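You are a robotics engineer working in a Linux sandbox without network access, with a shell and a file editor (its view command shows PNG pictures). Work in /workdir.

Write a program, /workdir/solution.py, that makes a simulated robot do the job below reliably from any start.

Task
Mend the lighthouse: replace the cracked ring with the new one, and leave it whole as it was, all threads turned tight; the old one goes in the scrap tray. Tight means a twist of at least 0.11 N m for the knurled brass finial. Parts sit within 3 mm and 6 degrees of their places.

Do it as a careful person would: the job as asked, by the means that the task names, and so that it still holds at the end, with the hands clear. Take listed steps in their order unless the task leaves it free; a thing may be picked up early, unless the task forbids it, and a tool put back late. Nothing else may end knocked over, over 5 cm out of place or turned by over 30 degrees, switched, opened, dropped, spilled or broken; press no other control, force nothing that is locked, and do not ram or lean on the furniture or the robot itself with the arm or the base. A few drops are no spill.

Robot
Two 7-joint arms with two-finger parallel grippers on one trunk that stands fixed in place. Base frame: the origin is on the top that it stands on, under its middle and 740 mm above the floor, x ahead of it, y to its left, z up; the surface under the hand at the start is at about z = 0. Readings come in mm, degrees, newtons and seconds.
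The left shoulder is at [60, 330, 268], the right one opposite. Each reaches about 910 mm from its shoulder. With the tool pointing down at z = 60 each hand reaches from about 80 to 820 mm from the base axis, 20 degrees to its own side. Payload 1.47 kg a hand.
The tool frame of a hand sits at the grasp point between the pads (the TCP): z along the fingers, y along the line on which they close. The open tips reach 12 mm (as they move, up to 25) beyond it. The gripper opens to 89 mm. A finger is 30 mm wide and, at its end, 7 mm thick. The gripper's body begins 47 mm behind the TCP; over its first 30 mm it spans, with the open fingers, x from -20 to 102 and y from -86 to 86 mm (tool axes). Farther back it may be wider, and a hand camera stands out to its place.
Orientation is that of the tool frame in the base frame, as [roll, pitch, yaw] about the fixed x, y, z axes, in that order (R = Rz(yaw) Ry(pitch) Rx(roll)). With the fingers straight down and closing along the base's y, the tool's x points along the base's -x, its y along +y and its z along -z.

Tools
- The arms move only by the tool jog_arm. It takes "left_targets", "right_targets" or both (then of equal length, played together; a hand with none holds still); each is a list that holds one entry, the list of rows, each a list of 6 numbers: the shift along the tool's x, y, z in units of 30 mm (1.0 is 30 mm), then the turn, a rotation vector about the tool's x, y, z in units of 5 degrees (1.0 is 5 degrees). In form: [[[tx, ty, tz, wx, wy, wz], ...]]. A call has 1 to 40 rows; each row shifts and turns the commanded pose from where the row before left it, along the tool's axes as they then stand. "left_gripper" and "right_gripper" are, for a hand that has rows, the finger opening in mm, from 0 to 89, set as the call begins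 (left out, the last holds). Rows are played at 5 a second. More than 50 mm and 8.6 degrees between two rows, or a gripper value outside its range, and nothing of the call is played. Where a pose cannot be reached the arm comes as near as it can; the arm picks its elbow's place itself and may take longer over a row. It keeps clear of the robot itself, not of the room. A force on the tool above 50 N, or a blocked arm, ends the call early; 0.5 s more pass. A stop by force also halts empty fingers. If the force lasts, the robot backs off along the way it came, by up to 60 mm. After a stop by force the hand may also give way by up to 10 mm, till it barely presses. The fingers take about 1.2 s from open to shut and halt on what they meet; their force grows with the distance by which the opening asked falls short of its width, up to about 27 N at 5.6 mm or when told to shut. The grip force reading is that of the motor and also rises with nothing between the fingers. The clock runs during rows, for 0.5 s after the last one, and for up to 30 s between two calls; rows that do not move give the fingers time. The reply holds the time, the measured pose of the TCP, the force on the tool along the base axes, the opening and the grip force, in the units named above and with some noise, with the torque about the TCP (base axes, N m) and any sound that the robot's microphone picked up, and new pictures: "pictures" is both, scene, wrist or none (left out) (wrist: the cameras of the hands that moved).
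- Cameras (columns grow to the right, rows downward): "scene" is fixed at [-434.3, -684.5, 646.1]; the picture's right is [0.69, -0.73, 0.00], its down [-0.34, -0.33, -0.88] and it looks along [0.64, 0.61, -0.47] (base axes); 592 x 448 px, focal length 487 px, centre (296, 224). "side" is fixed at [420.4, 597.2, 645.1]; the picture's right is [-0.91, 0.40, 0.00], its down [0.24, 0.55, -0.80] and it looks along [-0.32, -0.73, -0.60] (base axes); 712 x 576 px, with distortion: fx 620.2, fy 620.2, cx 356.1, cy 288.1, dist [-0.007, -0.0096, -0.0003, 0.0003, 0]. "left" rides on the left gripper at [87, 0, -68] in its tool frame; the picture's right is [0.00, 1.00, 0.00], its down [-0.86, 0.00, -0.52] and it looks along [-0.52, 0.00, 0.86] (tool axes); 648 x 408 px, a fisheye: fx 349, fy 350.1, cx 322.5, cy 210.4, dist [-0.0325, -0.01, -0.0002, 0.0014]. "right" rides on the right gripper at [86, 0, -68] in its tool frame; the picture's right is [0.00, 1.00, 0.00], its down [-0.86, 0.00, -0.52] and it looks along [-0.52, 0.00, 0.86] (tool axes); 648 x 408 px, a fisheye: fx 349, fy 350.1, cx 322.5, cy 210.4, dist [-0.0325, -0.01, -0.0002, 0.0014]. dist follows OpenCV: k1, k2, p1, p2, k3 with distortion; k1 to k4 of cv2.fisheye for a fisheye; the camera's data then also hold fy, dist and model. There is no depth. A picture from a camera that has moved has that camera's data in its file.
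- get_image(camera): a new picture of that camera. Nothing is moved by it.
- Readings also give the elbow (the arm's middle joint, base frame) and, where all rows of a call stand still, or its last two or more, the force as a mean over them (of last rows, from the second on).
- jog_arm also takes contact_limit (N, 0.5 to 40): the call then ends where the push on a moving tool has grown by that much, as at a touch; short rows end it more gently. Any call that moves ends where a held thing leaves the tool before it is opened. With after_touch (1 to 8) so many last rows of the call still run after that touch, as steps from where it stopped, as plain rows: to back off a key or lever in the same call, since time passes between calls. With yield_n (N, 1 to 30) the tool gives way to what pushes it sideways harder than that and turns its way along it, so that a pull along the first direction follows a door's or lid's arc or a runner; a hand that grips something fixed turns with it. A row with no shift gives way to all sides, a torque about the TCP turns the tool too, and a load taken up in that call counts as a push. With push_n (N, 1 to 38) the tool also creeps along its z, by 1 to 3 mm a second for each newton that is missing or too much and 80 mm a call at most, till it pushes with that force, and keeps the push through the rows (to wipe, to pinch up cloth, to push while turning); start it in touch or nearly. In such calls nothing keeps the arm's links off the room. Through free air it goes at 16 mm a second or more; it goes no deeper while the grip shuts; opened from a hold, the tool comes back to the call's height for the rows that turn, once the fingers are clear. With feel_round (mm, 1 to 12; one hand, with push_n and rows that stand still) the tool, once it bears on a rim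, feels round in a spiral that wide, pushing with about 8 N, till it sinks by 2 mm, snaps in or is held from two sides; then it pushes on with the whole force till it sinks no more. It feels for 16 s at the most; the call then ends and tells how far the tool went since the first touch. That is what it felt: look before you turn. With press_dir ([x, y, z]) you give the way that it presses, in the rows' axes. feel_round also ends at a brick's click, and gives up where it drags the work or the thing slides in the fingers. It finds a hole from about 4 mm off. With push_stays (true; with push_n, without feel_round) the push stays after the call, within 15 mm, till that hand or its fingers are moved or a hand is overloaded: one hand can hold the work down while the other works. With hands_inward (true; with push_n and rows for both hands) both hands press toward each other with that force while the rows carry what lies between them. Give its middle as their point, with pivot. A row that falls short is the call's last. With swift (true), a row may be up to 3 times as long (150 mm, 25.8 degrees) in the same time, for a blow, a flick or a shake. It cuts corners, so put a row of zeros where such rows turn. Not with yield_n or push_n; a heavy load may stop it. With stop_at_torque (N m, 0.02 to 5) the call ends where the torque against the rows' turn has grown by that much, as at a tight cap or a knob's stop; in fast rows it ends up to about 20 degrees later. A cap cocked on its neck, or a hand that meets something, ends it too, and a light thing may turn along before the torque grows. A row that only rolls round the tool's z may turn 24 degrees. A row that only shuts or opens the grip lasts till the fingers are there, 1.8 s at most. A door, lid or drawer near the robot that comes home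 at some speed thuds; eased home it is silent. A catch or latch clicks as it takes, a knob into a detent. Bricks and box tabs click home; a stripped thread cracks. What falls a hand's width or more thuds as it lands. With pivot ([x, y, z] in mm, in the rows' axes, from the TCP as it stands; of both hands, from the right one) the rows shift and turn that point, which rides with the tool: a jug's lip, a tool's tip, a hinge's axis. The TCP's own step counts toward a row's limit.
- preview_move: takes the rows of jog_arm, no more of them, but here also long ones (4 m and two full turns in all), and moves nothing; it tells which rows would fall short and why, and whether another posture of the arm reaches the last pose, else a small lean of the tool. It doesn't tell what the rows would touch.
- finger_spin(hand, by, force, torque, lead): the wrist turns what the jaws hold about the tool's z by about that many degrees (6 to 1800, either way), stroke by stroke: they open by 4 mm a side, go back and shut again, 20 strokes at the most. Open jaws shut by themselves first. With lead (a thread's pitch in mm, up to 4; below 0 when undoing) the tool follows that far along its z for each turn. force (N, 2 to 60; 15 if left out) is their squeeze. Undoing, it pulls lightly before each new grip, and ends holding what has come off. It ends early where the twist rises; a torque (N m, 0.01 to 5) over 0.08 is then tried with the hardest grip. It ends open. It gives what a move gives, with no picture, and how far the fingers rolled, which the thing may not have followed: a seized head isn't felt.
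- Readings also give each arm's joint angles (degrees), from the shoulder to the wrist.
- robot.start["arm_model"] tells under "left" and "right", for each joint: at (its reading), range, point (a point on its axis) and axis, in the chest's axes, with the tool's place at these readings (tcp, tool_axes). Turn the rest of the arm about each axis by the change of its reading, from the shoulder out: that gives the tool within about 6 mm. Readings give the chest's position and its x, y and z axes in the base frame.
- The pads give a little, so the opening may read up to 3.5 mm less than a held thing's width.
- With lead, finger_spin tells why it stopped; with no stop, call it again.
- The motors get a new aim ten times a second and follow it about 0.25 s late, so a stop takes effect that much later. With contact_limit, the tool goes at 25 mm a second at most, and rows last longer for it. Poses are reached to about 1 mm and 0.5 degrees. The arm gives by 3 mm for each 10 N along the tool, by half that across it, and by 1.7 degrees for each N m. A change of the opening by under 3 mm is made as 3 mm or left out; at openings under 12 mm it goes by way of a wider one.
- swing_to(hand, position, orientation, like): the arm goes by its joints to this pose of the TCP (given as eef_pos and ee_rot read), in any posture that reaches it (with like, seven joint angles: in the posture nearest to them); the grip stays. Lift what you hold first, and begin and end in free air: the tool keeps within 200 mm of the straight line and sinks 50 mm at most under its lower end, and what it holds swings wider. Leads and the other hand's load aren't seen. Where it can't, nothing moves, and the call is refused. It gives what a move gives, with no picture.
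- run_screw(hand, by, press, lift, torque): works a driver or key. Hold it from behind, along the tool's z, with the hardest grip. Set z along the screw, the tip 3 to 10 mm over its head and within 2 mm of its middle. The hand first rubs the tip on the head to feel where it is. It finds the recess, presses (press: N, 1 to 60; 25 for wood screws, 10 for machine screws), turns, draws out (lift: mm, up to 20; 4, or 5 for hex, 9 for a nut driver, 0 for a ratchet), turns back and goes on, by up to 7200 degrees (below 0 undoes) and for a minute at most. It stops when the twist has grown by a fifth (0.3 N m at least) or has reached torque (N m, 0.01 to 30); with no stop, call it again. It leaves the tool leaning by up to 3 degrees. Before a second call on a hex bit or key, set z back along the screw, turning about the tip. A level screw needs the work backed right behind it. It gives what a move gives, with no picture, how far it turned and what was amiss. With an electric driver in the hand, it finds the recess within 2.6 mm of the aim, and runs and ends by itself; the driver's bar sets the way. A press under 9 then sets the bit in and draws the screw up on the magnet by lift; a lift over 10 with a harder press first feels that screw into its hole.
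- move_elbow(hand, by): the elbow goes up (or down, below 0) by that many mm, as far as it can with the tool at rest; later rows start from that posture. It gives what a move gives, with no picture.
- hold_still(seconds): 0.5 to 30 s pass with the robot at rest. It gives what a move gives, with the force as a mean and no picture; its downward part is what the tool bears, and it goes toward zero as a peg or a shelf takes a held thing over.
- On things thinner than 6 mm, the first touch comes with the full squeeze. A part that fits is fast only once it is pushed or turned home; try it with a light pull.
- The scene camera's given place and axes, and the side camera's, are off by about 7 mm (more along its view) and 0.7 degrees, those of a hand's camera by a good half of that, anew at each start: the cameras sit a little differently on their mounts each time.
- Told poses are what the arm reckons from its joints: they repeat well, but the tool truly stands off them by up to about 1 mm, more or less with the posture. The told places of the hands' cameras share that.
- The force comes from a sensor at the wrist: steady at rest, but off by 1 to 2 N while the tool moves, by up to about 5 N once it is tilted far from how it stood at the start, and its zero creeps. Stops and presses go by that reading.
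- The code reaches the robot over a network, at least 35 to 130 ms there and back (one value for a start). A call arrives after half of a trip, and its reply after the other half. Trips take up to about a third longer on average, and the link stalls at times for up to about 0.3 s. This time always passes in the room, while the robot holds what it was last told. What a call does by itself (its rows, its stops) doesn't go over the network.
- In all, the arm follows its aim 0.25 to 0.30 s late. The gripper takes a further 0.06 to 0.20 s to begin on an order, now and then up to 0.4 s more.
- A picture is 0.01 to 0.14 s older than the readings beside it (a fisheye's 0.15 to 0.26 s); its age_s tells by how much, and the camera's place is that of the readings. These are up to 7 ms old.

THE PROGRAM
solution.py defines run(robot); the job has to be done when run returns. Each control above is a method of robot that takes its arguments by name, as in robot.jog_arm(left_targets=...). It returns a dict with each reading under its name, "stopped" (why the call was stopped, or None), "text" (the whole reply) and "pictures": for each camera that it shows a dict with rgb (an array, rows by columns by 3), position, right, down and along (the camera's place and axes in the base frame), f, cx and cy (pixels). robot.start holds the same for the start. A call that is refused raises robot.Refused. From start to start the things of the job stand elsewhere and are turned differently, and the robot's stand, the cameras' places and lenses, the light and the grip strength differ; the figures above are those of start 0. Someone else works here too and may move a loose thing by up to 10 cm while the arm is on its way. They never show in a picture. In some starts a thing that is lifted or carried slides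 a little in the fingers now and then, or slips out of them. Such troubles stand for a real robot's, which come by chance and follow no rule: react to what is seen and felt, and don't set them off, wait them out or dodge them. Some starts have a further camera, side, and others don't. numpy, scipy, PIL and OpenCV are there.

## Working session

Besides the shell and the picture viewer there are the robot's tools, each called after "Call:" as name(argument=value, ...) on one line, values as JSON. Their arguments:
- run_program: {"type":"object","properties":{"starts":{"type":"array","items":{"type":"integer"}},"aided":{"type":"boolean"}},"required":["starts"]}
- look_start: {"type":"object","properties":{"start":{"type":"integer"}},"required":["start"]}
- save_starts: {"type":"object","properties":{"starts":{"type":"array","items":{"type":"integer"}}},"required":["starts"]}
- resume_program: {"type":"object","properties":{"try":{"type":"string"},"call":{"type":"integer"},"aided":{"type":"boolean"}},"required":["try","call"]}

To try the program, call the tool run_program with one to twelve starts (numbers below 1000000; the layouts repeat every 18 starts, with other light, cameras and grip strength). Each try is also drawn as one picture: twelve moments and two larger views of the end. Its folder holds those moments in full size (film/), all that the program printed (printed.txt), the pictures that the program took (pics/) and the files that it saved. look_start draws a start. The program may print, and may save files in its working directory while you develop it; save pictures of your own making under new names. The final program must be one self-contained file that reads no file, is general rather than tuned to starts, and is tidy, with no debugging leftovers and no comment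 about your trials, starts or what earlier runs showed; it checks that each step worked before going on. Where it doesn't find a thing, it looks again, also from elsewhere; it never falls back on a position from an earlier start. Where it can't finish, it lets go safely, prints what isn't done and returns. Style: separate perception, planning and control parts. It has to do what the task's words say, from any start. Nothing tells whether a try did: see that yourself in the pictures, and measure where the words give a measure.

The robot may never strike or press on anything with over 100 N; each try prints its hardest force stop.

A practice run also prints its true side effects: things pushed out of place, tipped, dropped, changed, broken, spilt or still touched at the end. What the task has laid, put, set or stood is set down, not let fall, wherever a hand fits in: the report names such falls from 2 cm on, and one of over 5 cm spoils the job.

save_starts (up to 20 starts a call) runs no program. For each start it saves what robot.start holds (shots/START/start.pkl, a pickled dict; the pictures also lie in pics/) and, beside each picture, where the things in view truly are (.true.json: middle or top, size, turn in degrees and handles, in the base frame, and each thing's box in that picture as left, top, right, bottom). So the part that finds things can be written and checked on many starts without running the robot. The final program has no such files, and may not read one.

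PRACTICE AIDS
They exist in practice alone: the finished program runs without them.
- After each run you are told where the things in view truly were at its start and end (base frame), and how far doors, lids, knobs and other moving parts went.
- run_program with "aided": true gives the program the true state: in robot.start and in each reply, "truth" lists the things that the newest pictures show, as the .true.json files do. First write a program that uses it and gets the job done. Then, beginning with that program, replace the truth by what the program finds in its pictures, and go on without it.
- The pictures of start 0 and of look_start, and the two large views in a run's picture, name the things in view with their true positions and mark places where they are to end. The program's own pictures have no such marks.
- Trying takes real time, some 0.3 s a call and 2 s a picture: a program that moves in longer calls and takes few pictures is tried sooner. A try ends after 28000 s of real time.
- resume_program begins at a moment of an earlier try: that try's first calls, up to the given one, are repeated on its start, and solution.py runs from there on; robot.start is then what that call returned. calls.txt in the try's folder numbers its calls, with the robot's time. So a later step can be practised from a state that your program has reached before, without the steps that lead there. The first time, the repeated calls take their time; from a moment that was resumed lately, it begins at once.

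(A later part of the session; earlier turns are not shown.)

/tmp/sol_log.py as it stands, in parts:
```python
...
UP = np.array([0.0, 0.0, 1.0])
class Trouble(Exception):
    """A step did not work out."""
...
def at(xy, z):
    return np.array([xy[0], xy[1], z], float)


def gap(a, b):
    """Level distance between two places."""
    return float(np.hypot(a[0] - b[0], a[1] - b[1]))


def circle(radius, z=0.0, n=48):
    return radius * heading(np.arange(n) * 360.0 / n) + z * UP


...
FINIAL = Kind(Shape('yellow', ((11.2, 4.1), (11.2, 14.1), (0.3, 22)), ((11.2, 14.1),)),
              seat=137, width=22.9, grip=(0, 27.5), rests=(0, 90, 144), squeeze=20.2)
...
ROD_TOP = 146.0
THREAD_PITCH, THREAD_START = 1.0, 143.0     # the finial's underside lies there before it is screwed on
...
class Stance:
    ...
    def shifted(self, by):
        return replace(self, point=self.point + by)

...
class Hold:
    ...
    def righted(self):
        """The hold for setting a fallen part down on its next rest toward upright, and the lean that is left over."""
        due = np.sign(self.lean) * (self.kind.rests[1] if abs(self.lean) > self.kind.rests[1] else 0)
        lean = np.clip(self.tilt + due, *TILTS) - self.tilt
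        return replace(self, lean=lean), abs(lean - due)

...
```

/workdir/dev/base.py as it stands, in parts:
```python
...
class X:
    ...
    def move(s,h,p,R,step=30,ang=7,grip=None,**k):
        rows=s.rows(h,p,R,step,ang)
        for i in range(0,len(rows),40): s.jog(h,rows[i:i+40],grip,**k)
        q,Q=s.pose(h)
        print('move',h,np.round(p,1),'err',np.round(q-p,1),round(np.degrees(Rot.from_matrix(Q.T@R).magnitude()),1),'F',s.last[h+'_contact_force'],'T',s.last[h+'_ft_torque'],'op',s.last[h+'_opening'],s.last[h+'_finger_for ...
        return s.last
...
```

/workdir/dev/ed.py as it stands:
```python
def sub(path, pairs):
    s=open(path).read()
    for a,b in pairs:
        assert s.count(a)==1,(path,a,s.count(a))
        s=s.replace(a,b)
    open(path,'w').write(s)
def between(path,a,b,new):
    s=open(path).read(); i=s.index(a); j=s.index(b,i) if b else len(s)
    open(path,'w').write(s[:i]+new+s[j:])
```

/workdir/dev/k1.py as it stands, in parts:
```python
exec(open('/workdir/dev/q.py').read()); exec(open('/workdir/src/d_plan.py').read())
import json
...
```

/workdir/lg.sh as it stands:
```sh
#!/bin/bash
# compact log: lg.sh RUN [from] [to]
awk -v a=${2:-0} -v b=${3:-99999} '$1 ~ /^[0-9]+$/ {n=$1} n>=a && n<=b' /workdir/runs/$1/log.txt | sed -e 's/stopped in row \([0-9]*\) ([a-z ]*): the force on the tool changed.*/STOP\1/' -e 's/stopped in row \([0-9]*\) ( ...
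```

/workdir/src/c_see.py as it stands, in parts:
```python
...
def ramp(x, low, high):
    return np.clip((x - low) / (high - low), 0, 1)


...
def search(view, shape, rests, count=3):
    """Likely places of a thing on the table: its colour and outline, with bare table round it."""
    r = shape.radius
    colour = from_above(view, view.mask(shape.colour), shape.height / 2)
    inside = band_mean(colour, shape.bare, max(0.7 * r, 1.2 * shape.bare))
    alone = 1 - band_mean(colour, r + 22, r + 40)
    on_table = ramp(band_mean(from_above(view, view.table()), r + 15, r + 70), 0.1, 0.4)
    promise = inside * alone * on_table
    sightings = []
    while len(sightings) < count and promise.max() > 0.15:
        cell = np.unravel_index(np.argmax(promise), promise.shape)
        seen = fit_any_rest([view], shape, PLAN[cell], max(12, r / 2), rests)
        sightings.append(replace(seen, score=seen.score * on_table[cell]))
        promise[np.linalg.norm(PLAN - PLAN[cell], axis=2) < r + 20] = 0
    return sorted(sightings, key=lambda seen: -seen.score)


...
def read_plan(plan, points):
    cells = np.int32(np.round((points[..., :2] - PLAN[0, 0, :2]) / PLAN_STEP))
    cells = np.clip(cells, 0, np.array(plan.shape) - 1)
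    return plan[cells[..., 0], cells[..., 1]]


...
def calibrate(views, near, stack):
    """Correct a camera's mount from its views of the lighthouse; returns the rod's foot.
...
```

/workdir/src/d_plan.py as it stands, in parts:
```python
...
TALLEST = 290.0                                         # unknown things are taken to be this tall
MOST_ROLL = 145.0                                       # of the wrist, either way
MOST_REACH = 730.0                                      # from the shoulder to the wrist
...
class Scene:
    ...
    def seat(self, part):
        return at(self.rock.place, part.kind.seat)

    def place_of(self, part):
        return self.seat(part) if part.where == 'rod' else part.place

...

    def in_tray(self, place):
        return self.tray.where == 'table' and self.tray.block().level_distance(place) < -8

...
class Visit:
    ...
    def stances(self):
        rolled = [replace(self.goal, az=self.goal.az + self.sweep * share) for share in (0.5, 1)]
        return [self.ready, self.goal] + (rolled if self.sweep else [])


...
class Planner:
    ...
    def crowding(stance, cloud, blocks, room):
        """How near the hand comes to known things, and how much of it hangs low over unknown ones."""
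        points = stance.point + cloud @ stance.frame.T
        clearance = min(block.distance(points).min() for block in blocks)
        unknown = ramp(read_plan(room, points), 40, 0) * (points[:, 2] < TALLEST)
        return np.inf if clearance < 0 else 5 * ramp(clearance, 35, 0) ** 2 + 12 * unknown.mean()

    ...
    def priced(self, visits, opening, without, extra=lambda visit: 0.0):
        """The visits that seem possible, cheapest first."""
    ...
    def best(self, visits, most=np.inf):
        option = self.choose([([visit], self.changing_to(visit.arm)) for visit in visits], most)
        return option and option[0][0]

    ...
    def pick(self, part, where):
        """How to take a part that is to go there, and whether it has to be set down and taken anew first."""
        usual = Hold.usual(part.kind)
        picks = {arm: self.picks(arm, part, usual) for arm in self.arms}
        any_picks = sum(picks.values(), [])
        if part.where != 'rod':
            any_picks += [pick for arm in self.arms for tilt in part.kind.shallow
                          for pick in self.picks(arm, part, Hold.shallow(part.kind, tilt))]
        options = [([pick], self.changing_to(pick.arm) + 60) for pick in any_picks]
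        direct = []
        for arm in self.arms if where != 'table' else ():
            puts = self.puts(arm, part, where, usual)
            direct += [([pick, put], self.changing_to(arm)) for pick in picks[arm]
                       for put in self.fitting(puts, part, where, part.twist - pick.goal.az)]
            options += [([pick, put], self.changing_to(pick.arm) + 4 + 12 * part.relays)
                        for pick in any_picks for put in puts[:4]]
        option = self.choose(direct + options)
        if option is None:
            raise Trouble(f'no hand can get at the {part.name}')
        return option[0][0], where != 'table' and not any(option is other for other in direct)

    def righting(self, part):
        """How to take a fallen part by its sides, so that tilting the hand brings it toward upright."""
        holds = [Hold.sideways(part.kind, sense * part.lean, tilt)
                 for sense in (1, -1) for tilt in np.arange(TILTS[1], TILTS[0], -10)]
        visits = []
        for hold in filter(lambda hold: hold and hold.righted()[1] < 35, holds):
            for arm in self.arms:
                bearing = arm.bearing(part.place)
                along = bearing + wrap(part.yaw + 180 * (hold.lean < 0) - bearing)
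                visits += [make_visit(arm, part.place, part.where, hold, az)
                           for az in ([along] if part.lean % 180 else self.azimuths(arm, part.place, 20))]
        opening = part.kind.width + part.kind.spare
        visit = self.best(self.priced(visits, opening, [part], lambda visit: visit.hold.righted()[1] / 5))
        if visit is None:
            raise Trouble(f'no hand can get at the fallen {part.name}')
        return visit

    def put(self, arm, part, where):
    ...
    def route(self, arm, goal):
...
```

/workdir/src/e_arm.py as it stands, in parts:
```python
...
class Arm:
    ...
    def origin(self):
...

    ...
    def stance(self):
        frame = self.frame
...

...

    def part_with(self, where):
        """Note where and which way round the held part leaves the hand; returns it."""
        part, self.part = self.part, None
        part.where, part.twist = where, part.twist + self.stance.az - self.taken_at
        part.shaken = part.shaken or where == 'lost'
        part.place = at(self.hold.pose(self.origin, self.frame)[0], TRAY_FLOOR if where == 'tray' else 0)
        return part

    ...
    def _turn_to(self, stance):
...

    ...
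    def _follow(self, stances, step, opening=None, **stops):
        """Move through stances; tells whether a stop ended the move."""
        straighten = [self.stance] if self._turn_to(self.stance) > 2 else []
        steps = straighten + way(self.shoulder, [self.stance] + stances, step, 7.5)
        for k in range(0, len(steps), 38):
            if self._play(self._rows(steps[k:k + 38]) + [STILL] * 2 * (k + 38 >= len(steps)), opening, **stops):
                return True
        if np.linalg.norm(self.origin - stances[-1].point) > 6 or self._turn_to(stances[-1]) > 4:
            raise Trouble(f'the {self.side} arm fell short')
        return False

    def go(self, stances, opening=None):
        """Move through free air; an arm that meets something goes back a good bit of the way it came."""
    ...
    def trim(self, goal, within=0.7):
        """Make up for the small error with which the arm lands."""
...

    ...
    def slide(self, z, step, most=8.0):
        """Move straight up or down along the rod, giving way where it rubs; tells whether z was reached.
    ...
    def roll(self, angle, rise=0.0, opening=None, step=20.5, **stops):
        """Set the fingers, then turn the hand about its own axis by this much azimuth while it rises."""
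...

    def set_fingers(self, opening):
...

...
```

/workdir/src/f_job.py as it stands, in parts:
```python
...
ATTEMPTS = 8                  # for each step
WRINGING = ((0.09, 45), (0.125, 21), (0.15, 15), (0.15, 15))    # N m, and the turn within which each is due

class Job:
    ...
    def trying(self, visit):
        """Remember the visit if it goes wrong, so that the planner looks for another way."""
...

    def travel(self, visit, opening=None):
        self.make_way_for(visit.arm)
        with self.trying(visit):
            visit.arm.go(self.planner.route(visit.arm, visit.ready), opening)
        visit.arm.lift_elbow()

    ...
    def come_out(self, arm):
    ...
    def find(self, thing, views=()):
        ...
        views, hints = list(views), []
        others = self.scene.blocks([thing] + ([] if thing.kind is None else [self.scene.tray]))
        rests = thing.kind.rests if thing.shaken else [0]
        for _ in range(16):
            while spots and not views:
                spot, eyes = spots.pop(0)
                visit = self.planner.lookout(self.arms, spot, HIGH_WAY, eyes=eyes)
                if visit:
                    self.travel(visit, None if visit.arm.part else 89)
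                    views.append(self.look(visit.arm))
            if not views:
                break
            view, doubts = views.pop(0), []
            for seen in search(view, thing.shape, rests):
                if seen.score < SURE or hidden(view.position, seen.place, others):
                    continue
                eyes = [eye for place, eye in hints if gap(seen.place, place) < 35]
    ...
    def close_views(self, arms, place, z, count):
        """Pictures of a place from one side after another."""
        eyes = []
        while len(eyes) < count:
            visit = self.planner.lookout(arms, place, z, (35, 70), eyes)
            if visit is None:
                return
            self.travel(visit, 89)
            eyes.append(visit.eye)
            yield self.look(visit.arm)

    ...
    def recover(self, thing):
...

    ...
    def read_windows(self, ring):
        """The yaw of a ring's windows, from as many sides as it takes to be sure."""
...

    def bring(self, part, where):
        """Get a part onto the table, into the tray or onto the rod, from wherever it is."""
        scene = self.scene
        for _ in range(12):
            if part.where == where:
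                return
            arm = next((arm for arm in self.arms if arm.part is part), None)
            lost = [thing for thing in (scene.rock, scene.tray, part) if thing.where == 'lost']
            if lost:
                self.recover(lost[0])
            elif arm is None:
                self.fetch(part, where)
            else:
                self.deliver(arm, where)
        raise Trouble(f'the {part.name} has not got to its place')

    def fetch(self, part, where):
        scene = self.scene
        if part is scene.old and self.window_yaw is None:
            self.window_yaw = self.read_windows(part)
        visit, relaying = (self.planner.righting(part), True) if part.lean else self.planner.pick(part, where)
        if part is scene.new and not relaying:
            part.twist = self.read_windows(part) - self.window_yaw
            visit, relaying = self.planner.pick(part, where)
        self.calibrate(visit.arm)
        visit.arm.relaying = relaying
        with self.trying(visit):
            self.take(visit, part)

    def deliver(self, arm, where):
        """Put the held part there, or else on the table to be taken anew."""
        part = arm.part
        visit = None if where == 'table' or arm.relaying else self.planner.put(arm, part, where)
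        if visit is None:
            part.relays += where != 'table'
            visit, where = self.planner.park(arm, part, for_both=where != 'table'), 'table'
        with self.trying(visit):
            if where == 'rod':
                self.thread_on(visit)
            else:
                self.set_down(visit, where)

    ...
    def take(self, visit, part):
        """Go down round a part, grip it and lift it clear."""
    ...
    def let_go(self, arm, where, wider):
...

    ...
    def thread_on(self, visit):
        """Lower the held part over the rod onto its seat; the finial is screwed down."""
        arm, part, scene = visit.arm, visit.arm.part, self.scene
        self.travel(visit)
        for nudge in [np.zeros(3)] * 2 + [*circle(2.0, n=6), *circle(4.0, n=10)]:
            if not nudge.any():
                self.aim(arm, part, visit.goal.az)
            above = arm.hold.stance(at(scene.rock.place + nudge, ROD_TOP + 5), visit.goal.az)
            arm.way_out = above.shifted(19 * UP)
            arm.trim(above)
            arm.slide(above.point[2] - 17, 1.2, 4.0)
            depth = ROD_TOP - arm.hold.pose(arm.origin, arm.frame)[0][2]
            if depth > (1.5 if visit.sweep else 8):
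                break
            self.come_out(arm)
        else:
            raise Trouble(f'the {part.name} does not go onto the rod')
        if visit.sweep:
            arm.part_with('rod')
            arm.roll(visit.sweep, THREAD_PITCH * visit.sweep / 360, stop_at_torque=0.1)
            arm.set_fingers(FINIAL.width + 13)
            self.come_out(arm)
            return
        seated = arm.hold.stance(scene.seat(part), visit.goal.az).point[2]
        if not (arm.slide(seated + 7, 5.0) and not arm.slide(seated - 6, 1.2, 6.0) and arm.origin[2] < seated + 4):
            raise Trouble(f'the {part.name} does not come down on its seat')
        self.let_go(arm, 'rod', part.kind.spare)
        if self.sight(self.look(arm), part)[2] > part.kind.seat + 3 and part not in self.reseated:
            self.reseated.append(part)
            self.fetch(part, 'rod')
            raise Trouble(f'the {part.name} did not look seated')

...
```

```bash
cd /workdir && W=150 ./lg.sh 033_start147 410 470 | grep -v "wait<relieve" | cut -c1-150; for r in 029 030 031 033; do grep -l "not come down on its seat" runs/${r}_*/log.txt; done
```

```text
410 700.6 r go<trim [240.0,-50.1,176.1] [-0.9,77.2] F [0.7,0.2,-0.3] T 0.0 op 47.1 18.3 E [-49,-53] 
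411 704.4 r feel<slide [240.4,-50.0,158.4] [-1.2,77.2] F [0.5,0.0,0.1] T 0.0 op 47.1 18.3 E [-43,-46] STOP16
413 706.7 r feel<slide [240.5,-49.9,159.1] [-1.4,77.2] F [0.5,0.1,-0.3] T -0.01 op 47.1 17.9 E [-45,-47] 
414 707.7 r feel<slide [240.5,-50.0,158.6] [-1.4,77.2] F [0.5,-0.1,0.0] T 0.0 op 47.1 18.2 E [-45,-47] STOP2
416 709.9 r feel<slide [240.6,-49.9,158.7] [-1.4,77.2] F [0.5,0.0,0.2] T -0.01 op 47.1 18.5 E [-45,-47] STOP3
418 712.2 r feel<slide [240.6,-49.9,158.5] [-1.2,77.2] F [0.4,0.0,-0.2] T -0.01 op 47.1 18.7 E [-43,-45] STOP3
PRINT Trying again: the roof does not come down on its seat.
421 716.9 r feel<slide [240.3,-50.0,194.3] [-1.4,77.2] F [0.5,0.1,-0.1] T 0.0 op 47.1 18.3 E [-54,-60] 
   plan best<put<deliver 0 0.0s None None
   plan best<park<deliver 113 0.1s ['r [260.  90.] roll 0 tilt -1 sw 0.0 c 4.6+0.0'] 0
423 720.3 r go<travel [258.9,88.2,129.6] [-0.8,64.7] F [0.5,-0.1,-0.1] T 0.0 op 47.1 18.7 E [40,70] 
PIC 62 look<set_down<deliver
   held green [-0.3 -0.  24.5] -1.7 score 0.79 change [-0.   0.  -0.2] err [-0.7  0.5 -0.3] tilt 1 yaw -102.0
426 726.5 r feel<go_in [259.4,89.8,31.4] [-1.8,64.4] F [0.4,0.2,-0.2] T -0.01 op 47.1 18.7 E [79,116] 
427 728.8 r feel<set_down [259.7,90.2,24.4] [-1.8,64.4] F [0.3,0.5,0.3] T 0.0 op 47.1 19.0 E [82,121] STOP9
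429 731.3 r set_fingers<let_go<set_down [259.6,90.2,24.3] [-1.8,64.4] F [0.2,0.3,0.1] T 0.0 op 63.3 0.0 E [82,121] 
430 732.8 r go<come_out [258.4,87.1,129.9] [-1.6,64.4] F [0.4,0.4,0.0] T -0.01 op 63.3 0.1 E [38,67] 
PIC 63 look<set_down<deliver
   fit green [260.2  91.1   0. ] 0.90 moved 0.6 err [0.2 0.1 0. ] tilt 0 yaw -103.0
   plan pick 575 0.2s ['r [260.  91.] roll -30 tilt 0 sw 0.0 c 0.3+0.0','r [240. -50.] roll -10 tilt 0 sw 0.0 c 0.1+0.0'] 0
435 736.6 r go<travel [259.8,91.2,129.9] [-0.2,34.7] F [0.5,0.3,0.0] T -0.01 op 63.3 0.0 E [44,75] 
PIC 64 look<take
   fit green [260.1  90.7   0. ] 0.90 moved 0.4 err [ 0.1 -0.3  0. ] tilt 0 yaw -103.0
438 743.2 r feel<go_in [260.3,91.3,24.4] [0.3,34.7] F [0.7,0.4,0.1] T 0.0 op 63.3 0.1 E [84,125] 
PIC 65 look<take
   fit green [260.   90.6   0. ] 0.75 moved 0.1 err [-0.  -0.4  0. ] tilt 0 yaw -103.0
441 745.6 r go<trim [259.3,90.9,24.4] [-0.1,34.3] F [0.2,0.2,-0.1] T 0.0 op 63.3 0.2 E [82,124] 
442 746.8 r go<trim [260.5,90.1,24.4] [-0.1,34.3] F [0.3,0.1,0.0] T -0.01 op 63.3 0.1 E [82,124] 
443 748.4 r set_fingers<shut_on<take [260.2,90.5,24.8] [0.1,34.6] F [0.4,0.4,0.3] T 0.0 op 48.0 18.6 E [82,125] 
444 750.1 r go<come_out [260.9,90.1,130.0] [0.1,34.6] F [0.5,0.3,0.1] T -0.01 op 48.0 19.0 E [44,74] 
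   plan best<put<deliver 1 0.1s ['r [240. -50.] roll -10 tilt 0 sw 0.0 c 0.1+0.0'] 0
446 753.2 r go<travel [239.8,-50.7,193.5] [-0.2,47.4] F [0.5,0.2,-0.1] T -0.01 op 48.0 18.9 E [-55,-55] 
PIC 66 look<aim<thread_on<deliver
   held green [-0.2 -0.  25. ] 0.3 score 0.83 change [ 0.  -0.   0.6] err [-0.6  0.   0.4] tilt 1 yaw -90.0
   fit blue [240.2 -49.9   0. ] 0.73 moved 0.2 err [0.2 0.1 0. ] tilt 0 yaw -90.0
449 755.7 r go<trim [240.6,-49.3,175.4] [0.2,47.4] F [0.5,0.5,0.1] T -0.01 op 48.0 18.7 E [-48,-46] 
450 756.9 r go<trim [240.7,-49.1,176.6] [0.2,47.4] F [0.4,0.3,-0.1] T -0.01 op 48.0 19.1 E [-49,-46] 
451 760.8 r feel<slide [240.8,-49.3,158.7] [0.6,47.4] F [0.4,0.0,0.8] T -0.01 op 48.0 18.5 E [-41,-37] 
452 761.8 r feel<slide [240.8,-49.4,158.6] [0.6,47.4] F [0.8,0.4,-0.2] T -0.01 op 48.0 19.0 E [-41,-37] STOP2
454 763.9 r feel<slide [240.8,-49.4,158.7] [0.6,47.4] F [0.6,0.3,0.1] T 0.0 op 48.0 18.6 E [-41,-37] STOP2
456 766.1 r feel<slide [240.8,-49.4,158.5] [0.6,47.4] F [0.5,0.4,-0.2] T 0.0 op 48.0 19.0 E [-41,-37] STOP3
PRINT Trying again: the roof does not come down on its seat.
459 770.8 r feel<slide [240.8,-49.7,194.5] [0.2,47.4] F [0.5,0.5,-0.5] T 0.0 op 48.0 18.5 E [-54,-52] 
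   plan best<put<deliver 1 0.1s ['r [240. -50.] roll -10 tilt 0 sw 0.0 c 5.1+0.0'] 0
461 772.3 r go<travel [239.8,-49.9,195.4] [0.6,47.4] F [0.7,0.2,-0.4] T 0.0 op 48.0 18.7 E [-54,-52] 
PIC 67 look<aim<thread_on<deliver
   held green [-0.2 -0.  24.9] -0.3 score 0.82 change [-0.   0.  -0.1] err [-0.6 -0.2  0.5] tilt 1 yaw -90.0
   fit blue [240.2 -49.9   0. ] 0.71 moved 0.0 err [0.2 0.1 0. ] tilt 0 yaw -90.0
464 774.7 r go<trim [240.3,-49.0,175.5] [-0.4,47.4] F [0.6,0.4,-0.2] T 0.0 op 48.0 18.4 E [-51,-48] 
465 775.9 r go<trim [240.5,-49.9,175.7] [-0.2,47.4] F [0.3,0.6,-0.1] T 0.0 op 48.0 18.9 E [-50,-47] 
466 779.9 r feel<slide [240.5,-50.0,159.3] [0.0,47.4] F [0.3,0.1,0.1] T 0.0 op 48.0 18.7 E [-45,-41] 
467 781.5 r feel<slide [240.6,-50.1,149.2] [-0.2,47.4] F [0.4,0.6,-0.2] T 0.0 op 48.0 18.4 E [-42,-36] 
468 783.9 r feel<slide [240.6,-49.9,142.0] [-0.1,47.4] F [0.4,0.2,0.7] T 0.0 op 48.0 18.9 E [-39,-33] STOP9
470 786.2 r feel<slide [240.7,-49.7,141.9] [-0.1,47.4] F [0.4,0.4,0.6] T 0.0 op 48.0 19.0 E [-39,-33] STOP3
runs/033_start147/log.txt
```

```bash
cd /workdir && python3 - <<'E'
import sys; sys.path.insert(0,'dev')
from ed import *
sub('src/e_arm.py',[('''        """Move through stances; tells whether a stop ended the move."""
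''','''        """Move through stances; tells whether the tool was stopped or fell short."""
'''),
('''        if np.linalg.norm(self.origin - stances[-1].point) > 6 or self._turn_to(stances[-1]) > 4:
            raise Trouble(f'the {self.side} arm fell short')
        return False
''','''        return np.linalg.norm(self.origin - stances[-1].point) > 6 or self._turn_to(stances[-1]) > 4
''')])
sub('src/d_plan.py',[('''        """How near the hand comes to known things, and how much of it hangs low over unknown ones."""
''','''        """How near the hand comes to known things, and how much of it hangs low or far out over unknown ones."""
'''),
('''        unknown = ramp(read_plan(room, points), 40, 0) * (points[:, 2] < TALLEST)
''','''        exposed = (points[:, 2] < TALLEST) | (np.linalg.norm(points[:, :2], axis=1) > FREE_ROUND)
        unknown = ramp(read_plan(room, points), 40, 0) * exposed
'''),
('''MOST_ROLL = 145.0 ''','''FREE_ROUND = 540.0                                      # farther from the robot they may be walls
MOST_ROLL = 145.0 '''),
('''    def in_tray(self, place):''','''    def neighbours(self, part):
        """The loose parts that stand close enough to keep the fingers from this one, nearest first."""
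        loose = [other for other in self.parts if other is not part and other.where in ('table', 'tray')]
        return sorted((other for other in loose if gap(other.place, self.place_of(part)) < 100),
                      key=lambda other: gap(other.place, self.place_of(part)))

    def in_tray(self, place):'''),
('''        """How to take a part that is to go there, and whether it has to be set down and taken anew first."""
        usual''','''        """How to take a part that is to go there, or None; and whether it has to be set down and taken anew."""
        if part.lean:
            return self.righting(part), True
        usual'''),
('''        if option is None:
            raise Trouble(f'no hand can get at the {part.name}')
        return option[0][0], where''','''        return option and option[0][0], where'''),
('''        visit = self.best(self.priced(visits, opening, [part], lambda visit: visit.hold.righted()[1] / 5))
        if visit is None:
            raise Trouble(f'no hand can get at the fallen {part.name}')
        return visit
''','''        return self.best(self.priced(visits, opening, [part], lambda visit: visit.hold.righted()[1] / 5))
''')])
sub('src/c_see.py',[('''        sightings.append(replace(seen, score=seen.score * on_table[cell]))
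''','''        shown = 0.7 if shape.framed and seen.lean else 1.0      # lying, it turns its trim to the camera
        sightings.append(replace(seen, score=seen.score / shown * on_table[cell]))
''')])
between('src/f_job.py','    def bring(self, part, where):','    def deliver(','''    def bring(self, part, where):
        """Get a part onto the table, into the tray or onto the rod, from wherever it is."""
        scene = self.scene
        for _ in range(16):
            if part.where == where:
                return
            busy = [arm for arm in self.arms if arm.part]
            lost = [thing for thing in [scene.rock, scene.tray] + scene.parts if thing.where == 'lost']
            if lost:
                self.recover(lost[0])
            elif busy:
                self.deliver(busy[0], where if busy[0].part is part else 'table')
            elif not (self.fetch(part, where) or any(self.fetch(other, 'table') for other in scene.neighbours(part))):
                raise Trouble(f'no hand can get at the {part.name}')
        raise Trouble(f'the {part.name} has not got to its place')

    def fetch(self, part, where):
        """Take a part that is to go there; tells whether a hand could get at it."""
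        scene = self.scene
        if part is scene.old and self.window_yaw is None:
            self.window_yaw = self.read_windows(part)
        visit, relaying = self.planner.pick(part, where)
        if visit and part is scene.new and where == 'rod' and not relaying:
            part.twist = self.read_windows(part) - self.window_yaw
            visit, relaying = self.planner.pick(part, where)
        if visit is None:
            return False
        self.calibrate(visit.arm)
        visit.arm.relaying = relaying
        with self.trying(visit):
            self.take(visit, part)
        return True

''')
sub('src/f_job.py',[('''[*circle(2.0, n=6), *circle(4.0, n=10)]:''','''[*circle(1.0, n=4), *circle(2.2, n=6), *circle(4.0, n=10)]:'''),
('''            if depth > (1.5 if visit.sweep else 8):
                break
''','''            seated = arm.hold.stance(scene.seat(part), visit.goal.az).point[2]
            if depth > 1.5 if visit.sweep else depth > 8 and arm.slide(seated + 7, 5.0):
                break
'''),
('''        seated = arm.hold.stance(scene.seat(part), visit.goal.az).point[2]
        if not (arm.slide(seated + 7, 5.0) and not arm.slide(seated - 6, 1.2, 6.0) and arm.origin[2] < seated + 4):
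''','''        if arm.slide(seated - 6, 1.2, 6.0) or arm.origin[2] > seated + 4:
''')])
E
sed -n '/def thread_on/,/def aim/p' src/f_job.py; ./build.sh log drop
```

```text
    def thread_on(self, visit):
        """Lower the held part over the rod onto its seat; the finial is screwed down."""
        arm, part, scene = visit.arm, visit.arm.part, self.scene
        self.travel(visit)
        for nudge in [np.zeros(3)] * 2 + [*circle(1.0, n=4), *circle(2.2, n=6), *circle(4.0, n=10)]:
            if not nudge.any():
                self.aim(arm, part, visit.goal.az)
            above = arm.hold.stance(at(scene.rock.place + nudge, ROD_TOP + 5), visit.goal.az)
            arm.way_out = above.shifted(19 * UP)
            arm.trim(above)
            arm.slide(above.point[2] - 17, 1.2, 4.0)
            depth = ROD_TOP - arm.hold.pose(arm.origin, arm.frame)[0][2]
            seated = arm.hold.stance(scene.seat(part), visit.goal.az).point[2]
            if depth > 1.5 if visit.sweep else depth > 8 and arm.slide(seated + 7, 5.0):
                break
            self.come_out(arm)
        else:
            raise Trouble(f'the {part.name} does not go onto the rod')
        if visit.sweep:
            arm.part_with('rod')
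            arm.roll(visit.sweep, THREAD_PITCH * visit.sweep / 360, stop_at_torque=0.1)
            arm.set_fingers(FINIAL.width + 13)
            self.come_out(arm)
            return
        if arm.slide(seated - 6, 1.2, 6.0) or arm.origin[2] > seated + 4:
            raise Trouble(f'the {part.name} does not come down on its seat')
        self.let_go(arm, 'rod', part.kind.spare)
        if self.sight(self.look(arm), part)[2] > part.kind.seat + 3 and part not in self.reseated:
            self.reseated.append(part)
            self.fetch(part, 'rod')
            raise Trouble(f'the {part.name} did not look seated')

    def aim(self, arm, part, az):
2027 lines
```

```bash
cd /workdir && python3 - <<'E'
import sys; sys.path.insert(0,'dev')
from ed import *
between('src/f_job.py','    def thread_on(self, visit):','        self.let_go(arm, \'rod\', part.kind.spare)\n        if self.sight','''    def thread_on(self, visit):
        """Lower the held part over the rod onto its seat; the finial is screwed down."""
        arm, part = visit.arm, visit.arm.part
        self.travel(visit)
        if not any(self.enter(visit, nudge) for nudge in NUDGES):
            raise Trouble(f'the {part.name} does not go onto the rod')
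        if visit.sweep:
            arm.part_with('rod')
            arm.roll(visit.sweep, THREAD_PITCH * visit.sweep / 360, stop_at_torque=0.1)
            arm.set_fingers(FINIAL.width + 13)
            self.come_out(arm)
            return
        seated = arm.height_for(part.kind.seat)
        if arm.slide(seated - 6, 1.2, 6.0) or arm.origin[2] > seated + 4:
            raise Trouble(f'the {part.name} does not come down on its seat')
''')
sub('src/f_job.py',[('''    def aim(self, arm, part, az):''','''    def enter(self, visit, nudge):
        """Try to get the held part over the rod, this far beside the aim; tells whether it went on."""
        arm, part = visit.arm, visit.arm.part
        if not nudge.any():
            self.aim(arm, part, visit.goal.az)
        above = arm.hold.stance(at(self.scene.rock.place + nudge, ROD_TOP + 5), visit.goal.az)
        arm.way_out = above.shifted(19 * UP)
        arm.trim(above)
        arm.slide(arm.height_for(ROD_TOP - 12), 1.2, 4.0)
        depth = arm.height_for(ROD_TOP) - arm.origin[2]
        if visit.sweep:
            entered = depth > 1.5
        else:
            entered = depth > 8 and arm.slide(arm.height_for(part.kind.seat + 7), 5.0)
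        if not entered:
            self.come_out(arm)
        return entered

    def aim(self, arm, part, az):'''),
('''WRINGING =''','''NUDGES = np.vstack([np.zeros((2, 3)), circle(1.0, n=4), circle(2.2, n=6), circle(4.0, n=10)])
WRINGING ='''),
('''            busy = [arm for arm in self.arms if arm.part]
''','''            arm = next((arm for arm in self.arms if arm.part), None)
'''),
('''            if lost:
                self.recover(lost[0])
            elif busy:
                self.deliver(busy[0], where if busy[0].part is part else 'table')
''','''            if arm and (arm.part is not part or where == 'table'):
                self.deliver(arm, 'table')
            elif lost:
                self.recover(lost[0])
            elif arm:
                self.deliver(arm, where)
'''),
('''            visit.arm.go(self.planner.route(visit.arm, visit.ready), opening)
''','''            visit.arm.go(self.planner.route(visit.arm, visit.ready), None if visit.arm.part else opening)
'''),
('''self.travel(visit, None if visit.arm.part else 89)''','''self.travel(visit, 89)''')])
sub('src/e_arm.py',[('''    def part_with(self, where):''','''    def height_for(self, z):
        """The height of the TCP at which the held part's underside is at z."""
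        return z - (self.frame @ self.hold.offset)[2]

    def part_with(self, where):''')])
E
./build.sh log drop; cp -r src dev/src_ctx8a
```

```text
2041 lines
```

Call:
run_program(starts=[148,151,152,153,154,155,156,157], aided=true)

```text
start 148: the program ran to its end; ended at 999 s after 589 calls; force stops 0; side effects: none; picture: runs/034_start148/film.png
truly, at the start (base frame, mm): new ring middle [293.0, 54.0, 15.0], turned -179.0 degrees; railed gallery middle [240.0, -50.0, 92.0], turned -90.0 degrees; lighthouse lantern middle [240.0, -50.0, 103.0], turned -90.0 degrees; lighthouse roof middle [240.0, -50.0, 127.0], turned -90.0 degrees; knurled brass finial middle [240.0, -50.0, 148.0], turned -90.0 degrees; cracked ring middle [240.0, -50.0, 67.0], turned -90.0 degrees; mayak scrap top [154.0, 159.0, 4.0], turned -113.0 degrees; lighthouse rock middle [240.0, -50.0, 73.0], turned -90.0 degrees; leaflet middle [508.0, -346.0, 133.0], turned -77.0 degrees; scrap tray middle [154.0, 159.0, 13.0], turned -113.0 degrees
truly, at the end (base frame, mm): new ring middle [240.0, -51.0, 67.0], turned 179.0 degrees; railed gallery middle [240.0, -51.0, 92.0], turned -90.0 degrees; lighthouse lantern middle [239.0, -50.0, 103.0], turned -74.0 degrees; lighthouse roof middle [240.0, -51.0, 127.0], turned -90.0 degrees; knurled brass finial middle [240.0, -50.0, 148.0], turned 24.0 degrees; cracked ring middle [155.0, 159.0, 19.0], turned -166.0 degrees; mayak scrap top [154.0, 159.0, 4.0], turned -113.0 degrees; leaflet middle [542.0, -397.0, 133.0], turned -85.0 degrees; glue bottle middle [645.0, 350.0, 60.0], turned -90.0 degrees
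DROP ('finial', 'table') -54.80049286793044
Trying again: the finial has left the fingers.
DROP ('lantern', 'rod') -54.70021959429186
Trying again: the lantern has left the fingers.
Trying again: the right arm was stopped on its way.
The finial bore a twist of 0.15 N m.
The lighthouse is mended.
calls 589 pics 87 real 1086

start 151: the program ran to its end; ended at 1246 s after 691 calls; force stops 1, the hardest at 59 N; side effects: none; picture: runs/034_start151/film.png
truly, at the start (base frame, mm): new ring middle [232.0, 6.0, 15.0], turned -165.0 degrees; railed gallery middle [140.0, -50.0, 92.0], turned -90.0 degrees; lighthouse lantern middle [140.0, -50.0, 103.0], turned -90.0 degrees; lighthouse roof middle [140.0, -50.0, 127.0], turned -90.0 degrees; knurled brass finial middle [140.0, -50.0, 148.0], turned -90.0 degrees; cracked ring middle [140.0, -50.0, 67.0], turned -90.0 degrees; mayak scrap top [101.0, 191.0, 4.0], turned -96.0 degrees; leaflet middle [461.0, -195.0, 133.0], turned -94.0 degrees; lighthouse rock middle [140.0, -50.0, 73.0], turned -90.0 degrees
truly, at the end (base frame, mm): new ring middle [140.0, -50.0, 67.0], turned 178.0 degrees; railed gallery middle [140.0, -50.0, 92.0], turned -85.0 degrees; lighthouse lantern middle [139.0, -50.0, 103.0], turned -83.0 degrees; lighthouse roof middle [140.0, -50.0, 127.0], turned -90.0 degrees; knurled brass finial middle [140.0, -50.0, 148.0], turned -141.0 degrees; cracked ring middle [101.0, 192.0, 19.0], turned -129.0 degrees; mayak scrap top [101.0, 191.0, 4.0], turned -96.0 degrees; leaflet middle [504.0, -214.0, 133.0], turned -104.0 degrees; glue bottle middle [545.0, 350.0, 60.0], turned -90.0 degrees; paint pot middle [535.0, 450.0, 26.0], turned -60.0 degrees
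DROP ('gallery', 'table') -59.80004753850191
Trying again: the gallery has left the fingers.
Trying again: the left arm was stopped on its way.
Trying again: the cracked ring has left the fingers.
DROP ('cracked ring', 'tray') 25.099999999999998
Trying again: the cracked ring has left the fingers.
Trying again: the finial has left the fingers.
Trying again: the hand touched something on its way down.
Trying again: the hand touched something on its way down.
Trying again: the hand touched something on its way down.
Trying again: the hand touched something on its way down.
Trying again: the hand touched something on its way down.
Trying again: the hand touched something on its way down.
The finial bore a twist of 0.15 N m.
The lighthouse is mended.
calls 691 pics 102 real 1276

start 152: the program ran to its end; ended at 574 s after 420 calls; force stops 0; side effects: none; picture: runs/034_start152/film.png
truly, at the start (base frame, mm): new ring middle [184.0, 237.0, 15.0], turned -43.0 degrees; railed gallery middle [240.0, 150.0, 92.0], turned -90.0 degrees; lighthouse lantern middle [240.0, 150.0, 103.0], turned -90.0 degrees; lighthouse roof middle [240.0, 150.0, 127.0], turned -90.0 degrees; knurled brass finial middle [240.0, 150.0, 148.0], turned -90.0 degrees; cracked ring middle [240.0, 150.0, 67.0], turned -90.0 degrees; mayak scrap top [175.0, 476.0, 4.0], turned -85.0 degrees; glue bottle middle [645.0, 550.0, 60.0], turned -90.0 degrees; leaflet middle [534.0, -88.0, 133.0], turned -98.0 degrees; lighthouse rock middle [240.0, 150.0, 73.0], turned -90.0 degrees; paint pot middle [635.0, 650.0, 26.0], turned -60.0 degrees; scrap tray middle [175.0, 476.0, 13.0], turned -85.0 degrees
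truly, at the end (base frame, mm): new ring middle [184.0, 237.0, 15.0], turned -43.0 degrees; railed gallery middle [240.0, 150.0, 92.0], turned -90.0 degrees; lighthouse lantern middle [240.0, 150.0, 103.0], turned -90.0 degrees; lighthouse roof middle [240.0, 150.0, 127.0], turned -90.0 degrees; knurled brass finial middle [139.0, -64.0, -12.0], turned -92.0 degrees; cracked ring middle [240.0, 150.0, 67.0], turned -90.0 degrees; mayak scrap top [175.0, 476.0, 4.0], turned -85.0 degrees; leaflet middle [534.0, -88.0, 133.0], turned -98.0 degrees
DROP ('finial', 'table') -54.90021850906322
Trying again: the finial has left the fingers.
Trying again: the finial is nowhere to be seen.
Trying again: the finial is nowhere to be seen.
Trying again: the finial is nowhere to be seen.
Trying again: the finial is nowhere to be seen.
Trying again: the finial is nowhere to be seen.
Trying again: the finial is nowhere to be seen.
Trying again: the finial is nowhere to be seen.
Giving up: a step failed too often.
Not done: the cracked ring is not in the scrap tray; the new ring is not on the lighthouse; the finial is not on the lighthouse; the finial has not been tightened.
calls 420 pics 72 real 863

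start 153: the program ran to its end; ended at 944 s after 538 calls; force stops 0; side effects: none; picture: runs/034_start153/film.png
truly, at the start (base frame, mm): new ring middle [124.0, 21.0, 15.0], turned 125.0 degrees; railed gallery middle [190.0, -100.0, 92.0], turned -90.0 degrees; lighthouse lantern middle [190.0, -100.0, 103.0], turned -90.0 degrees; lighthouse roof middle [190.0, -100.0, 127.0], turned -90.0 degrees; knurled brass finial middle [190.0, -100.0, 148.0], turned -90.0 degrees; cracked ring middle [190.0, -100.0, 67.0], turned -90.0 degrees; mayak scrap top [250.0, 236.0, 4.0], turned -119.0 degrees; leaflet middle [456.0, -409.0, 133.0], turned -104.0 degrees; lighthouse rock middle [190.0, -100.0, 73.0], turned -90.0 degrees
truly, at the end (base frame, mm): new ring middle [190.0, -100.0, 67.0], turned -88.0 degrees; railed gallery middle [190.0, -101.0, 92.0], turned -90.0 degrees; lighthouse lantern middle [190.0, -100.0, 103.0], turned -68.0 degrees; lighthouse roof middle [190.0, -99.0, 127.0], turned -89.0 degrees; knurled brass finial middle [190.0, -100.0, 148.0], turned 53.0 degrees; cracked ring middle [251.0, 235.0, 19.0], turned 65.0 degrees; mayak scrap top [250.0, 236.0, 4.0], turned -119.0 degrees; leaflet middle [456.0, -409.0, 133.0], turned -104.0 degrees; glue bottle middle [595.0, 300.0, 60.0], turned -90.0 degrees; paint pot middle [585.0, 400.0, 26.0], turned -60.0 degrees; scrap tray middle [250.0, 236.0, 13.0], turned -119.0 degrees
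DROP ('lantern', 'table') -59.80004753850189
Trying again: the lantern has left the fingers.
DROP ('new ring', 'rod') 25.20024458150086
Trying again: the new ring has left the fingers.
Trying again: the new ring has left the fingers.
Trying again: the lantern is not where it was.
Trying again: the finial has left the fingers.
The finial bore a twist of 0.15 N m.
The lighthouse is mended.
calls 538 pics 81 real 1065

start 154: the program ran to its end; ended at 893 s after 495 calls; force stops 0; side effects: none; picture: runs/034_start154/film.png
truly, at the start (base frame, mm): new ring middle [244.0, 142.0, 15.0], turned 5.0 degrees; railed gallery middle [290.0, 276.0, 92.0], turned 45.0 degrees; lighthouse lantern middle [290.0, 276.0, 103.0], turned 45.0 degrees; lighthouse roof middle [290.0, 276.0, 127.0], turned 45.0 degrees; knurled brass finial middle [290.0, 276.0, 148.0], turned 45.0 degrees; cracked ring middle [290.0, 276.0, 67.0], turned 45.0 degrees; mayak scrap top [70.0, 156.0, 4.0], turned 27.0 degrees; leaflet middle [381.0, 675.0, 133.0], turned 60.0 degrees; lighthouse rock middle [290.0, 276.0, 73.0], turned 45.0 degrees
truly, at the end (base frame, mm): new ring middle [291.0, 277.0, 67.0], turned 45.0 degrees; railed gallery middle [290.0, 276.0, 92.0], turned 45.0 degrees; lighthouse lantern middle [290.0, 276.0, 103.0], turned 45.0 degrees; lighthouse roof middle [290.0, 276.0, 127.0], turned 37.0 degrees; knurled brass finial middle [290.0, 276.0, 148.0], turned -165.0 degrees; cracked ring middle [70.0, 155.0, 19.0], turned -75.0 degrees; mayak scrap top [70.0, 156.0, 4.0], turned 27.0 degrees; leaflet middle [381.0, 675.0, 133.0], turned 60.0 degrees
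DROP ('roof', 'table') -60.00042510847329
Trying again: the roof has left the fingers.
DROP ('finial', 'rod') -44.70026269909894
Trying again: the finial has left the fingers.
The finial bore a twist of 0.15 N m.
The lighthouse is mended.
calls 495 pics 66 real 1073

start 155: the program ran to its end; ended at 777 s after 422 calls; force stops 0; side effects: none; picture: runs/034_start155/film.png
truly, at the start (base frame, mm): new ring middle [267.0, 54.0, 15.0], turned 136.0 degrees; railed gallery middle [240.0, -50.0, 92.0], turned -90.0 degrees; lighthouse lantern middle [240.0, -50.0, 103.0], turned -90.0 degrees; lighthouse roof middle [240.0, -50.0, 127.0], turned -90.0 degrees; knurled brass finial middle [240.0, -50.0, 148.0], turned -90.0 degrees; cracked ring middle [240.0, -50.0, 67.0], turned -90.0 degrees; mayak scrap top [134.0, 123.0, 4.0], turned -108.0 degrees; leaflet middle [471.0, -277.0, 133.0], turned -99.0 degrees; lighthouse rock middle [240.0, -50.0, 73.0], turned -90.0 degrees; scrap tray middle [134.0, 123.0, 13.0], turned -108.0 degrees
truly, at the end (base frame, mm): new ring middle [240.0, -51.0, 67.0], turned 90.0 degrees; railed gallery middle [240.0, -51.0, 92.0], turned -96.0 degrees; lighthouse lantern middle [240.0, -50.0, 103.0], turned -91.0 degrees; lighthouse roof middle [240.0, -49.0, 127.0], turned -96.0 degrees; knurled brass finial middle [240.0, -50.0, 148.0], turned 82.0 degrees; cracked ring middle [134.0, 123.0, 19.0], turned -148.0 degrees; mayak scrap top [134.0, 123.0, 4.0], turned -108.0 degrees; leaflet middle [471.0, -277.0, 133.0], turned -99.0 degrees; glue bottle middle [645.0, 350.0, 60.0], turned -90.0 degrees
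DROP ('gallery', 'table') -60.20000000000001
Trying again: the gallery has left the fingers.
DROP ('cracked ring', 'tray') 25.000060880155395
Trying again: the cracked ring has left the fingers.
The finial bore a twist of 0.15 N m.
The lighthouse is mended.
calls 422 pics 58 real 929

start 156: the program ran to its end; ended at 521 s after 390 calls; force stops 0; side effects: none; picture: runs/034_start156/film.png
truly, at the start (base frame, mm): new ring middle [142.0, 13.0, 15.0], turned -152.0 degrees; railed gallery middle [190.0, -100.0, 92.0], turned -90.0 degrees; lighthouse lantern middle [190.0, -100.0, 103.0], turned -90.0 degrees; lighthouse roof middle [190.0, -100.0, 127.0], turned -90.0 degrees; knurled brass finial middle [190.0, -100.0, 148.0], turned -90.0 degrees; cracked ring middle [190.0, -100.0, 67.0], turned -90.0 degrees; mayak scrap top [288.0, 227.0, 4.0], turned -96.0 degrees; leaflet middle [513.0, -259.0, 133.0], turned -79.0 degrees; scrap tray middle [288.0, 227.0, 13.0], turned -96.0 degrees; lighthouse rock middle [190.0, -100.0, 73.0], turned -90.0 degrees; glue bottle middle [595.0, 300.0, 60.0], turned -90.0 degrees
truly, at the end (base frame, mm): new ring middle [142.0, 13.0, 15.0], turned -152.0 degrees; railed gallery middle [190.0, -100.0, 92.0], turned -90.0 degrees; lighthouse lantern middle [190.0, -100.0, 103.0], turned -90.0 degrees; lighthouse roof middle [190.0, -100.0, 127.0], turned -90.0 degrees; knurled brass finial middle [293.0, 74.0, -19.0], turned 28.0 degrees; cracked ring middle [190.0, -100.0, 67.0], turned -90.0 degrees; mayak scrap top [288.0, 227.0, 4.0], turned -96.0 degrees; leaflet middle [513.0, -259.0, 133.0], turned -79.0 degrees; glue bottle middle [595.0, 300.0, 60.0], turned -90.0 degrees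; paint pot middle [585.0, 400.0, 26.0], turned -60.0 degrees; scrap tray middle [288.0, 227.0, 13.0], turned -96.0 degrees
DROP ('finial', 'table') -54.70049408694993
Trying again: the finial has left the fingers.
Trying again: the finial is nowhere to be seen.
Trying again: the finial is nowhere to be seen.
Trying again: the finial is nowhere to be seen.
Trying again: the finial is nowhere to be seen.
Trying again: the finial is nowhere to be seen.
Trying again: the finial is nowhere to be seen.
Trying again: the finial is nowhere to be seen.
Giving up: a step failed too often.
Not done: the cracked ring is not in the scrap tray; the new ring is not on the lighthouse; the finial is not on the lighthouse; the finial has not been tightened.
calls 390 pics 65 real 803

start 157: the program ran to its end; ended at 1010 s after 528 calls; force stops 0; side effects: none; picture: runs/034_start157/film.png
truly, at the start (base frame, mm): new ring middle [106.0, 68.0, 15.0], turned -168.0 degrees; railed gallery middle [190.0, -50.0, 92.0], turned -90.0 degrees; lighthouse lantern middle [190.0, -50.0, 103.0], turned -90.0 degrees; lighthouse roof middle [190.0, -50.0, 127.0], turned -90.0 degrees; knurled brass finial middle [190.0, -50.0, 148.0], turned -90.0 degrees; cracked ring middle [190.0, -50.0, 67.0], turned -90.0 degrees; mayak scrap top [266.0, 168.0, 4.0], turned -59.0 degrees; leaflet middle [491.0, -230.0, 133.0], turned -108.0 degrees; scrap tray middle [266.0, 168.0, 13.0], turned -59.0 degrees; lighthouse rock middle [190.0, -50.0, 73.0], turned -90.0 degrees
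truly, at the end (base frame, mm): new ring middle [189.0, -49.0, 67.0], turned -1.0 degrees; railed gallery middle [190.0, -51.0, 92.0], turned -90.0 degrees; lighthouse lantern middle [189.0, -50.0, 103.0], turned -82.0 degrees; lighthouse roof middle [190.0, -50.0, 127.0], turned -90.0 degrees; knurled brass finial middle [190.0, -50.0, 148.0], turned 6.0 degrees; cracked ring middle [266.0, 168.0, 19.0], turned -98.0 degrees; mayak scrap top [266.0, 168.0, 4.0], turned -59.0 degrees; leaflet middle [491.0, -230.0, 133.0], turned -108.0 degrees; glue bottle middle [595.0, 350.0, 60.0], turned -90.0 degrees; paint pot middle [585.0, 450.0, 26.0], turned -60.0 degrees
DROP ('lantern', 'table') -60.00118085315305
Trying again: the lantern has left the fingers.
DROP ('new ring', 'rod') 24.900242984771648
Trying again: the new ring has left the fingers.
The finial bore a twist of 0.15 N m.
The lighthouse is mended.
calls 528 pics 75 real 1098
```

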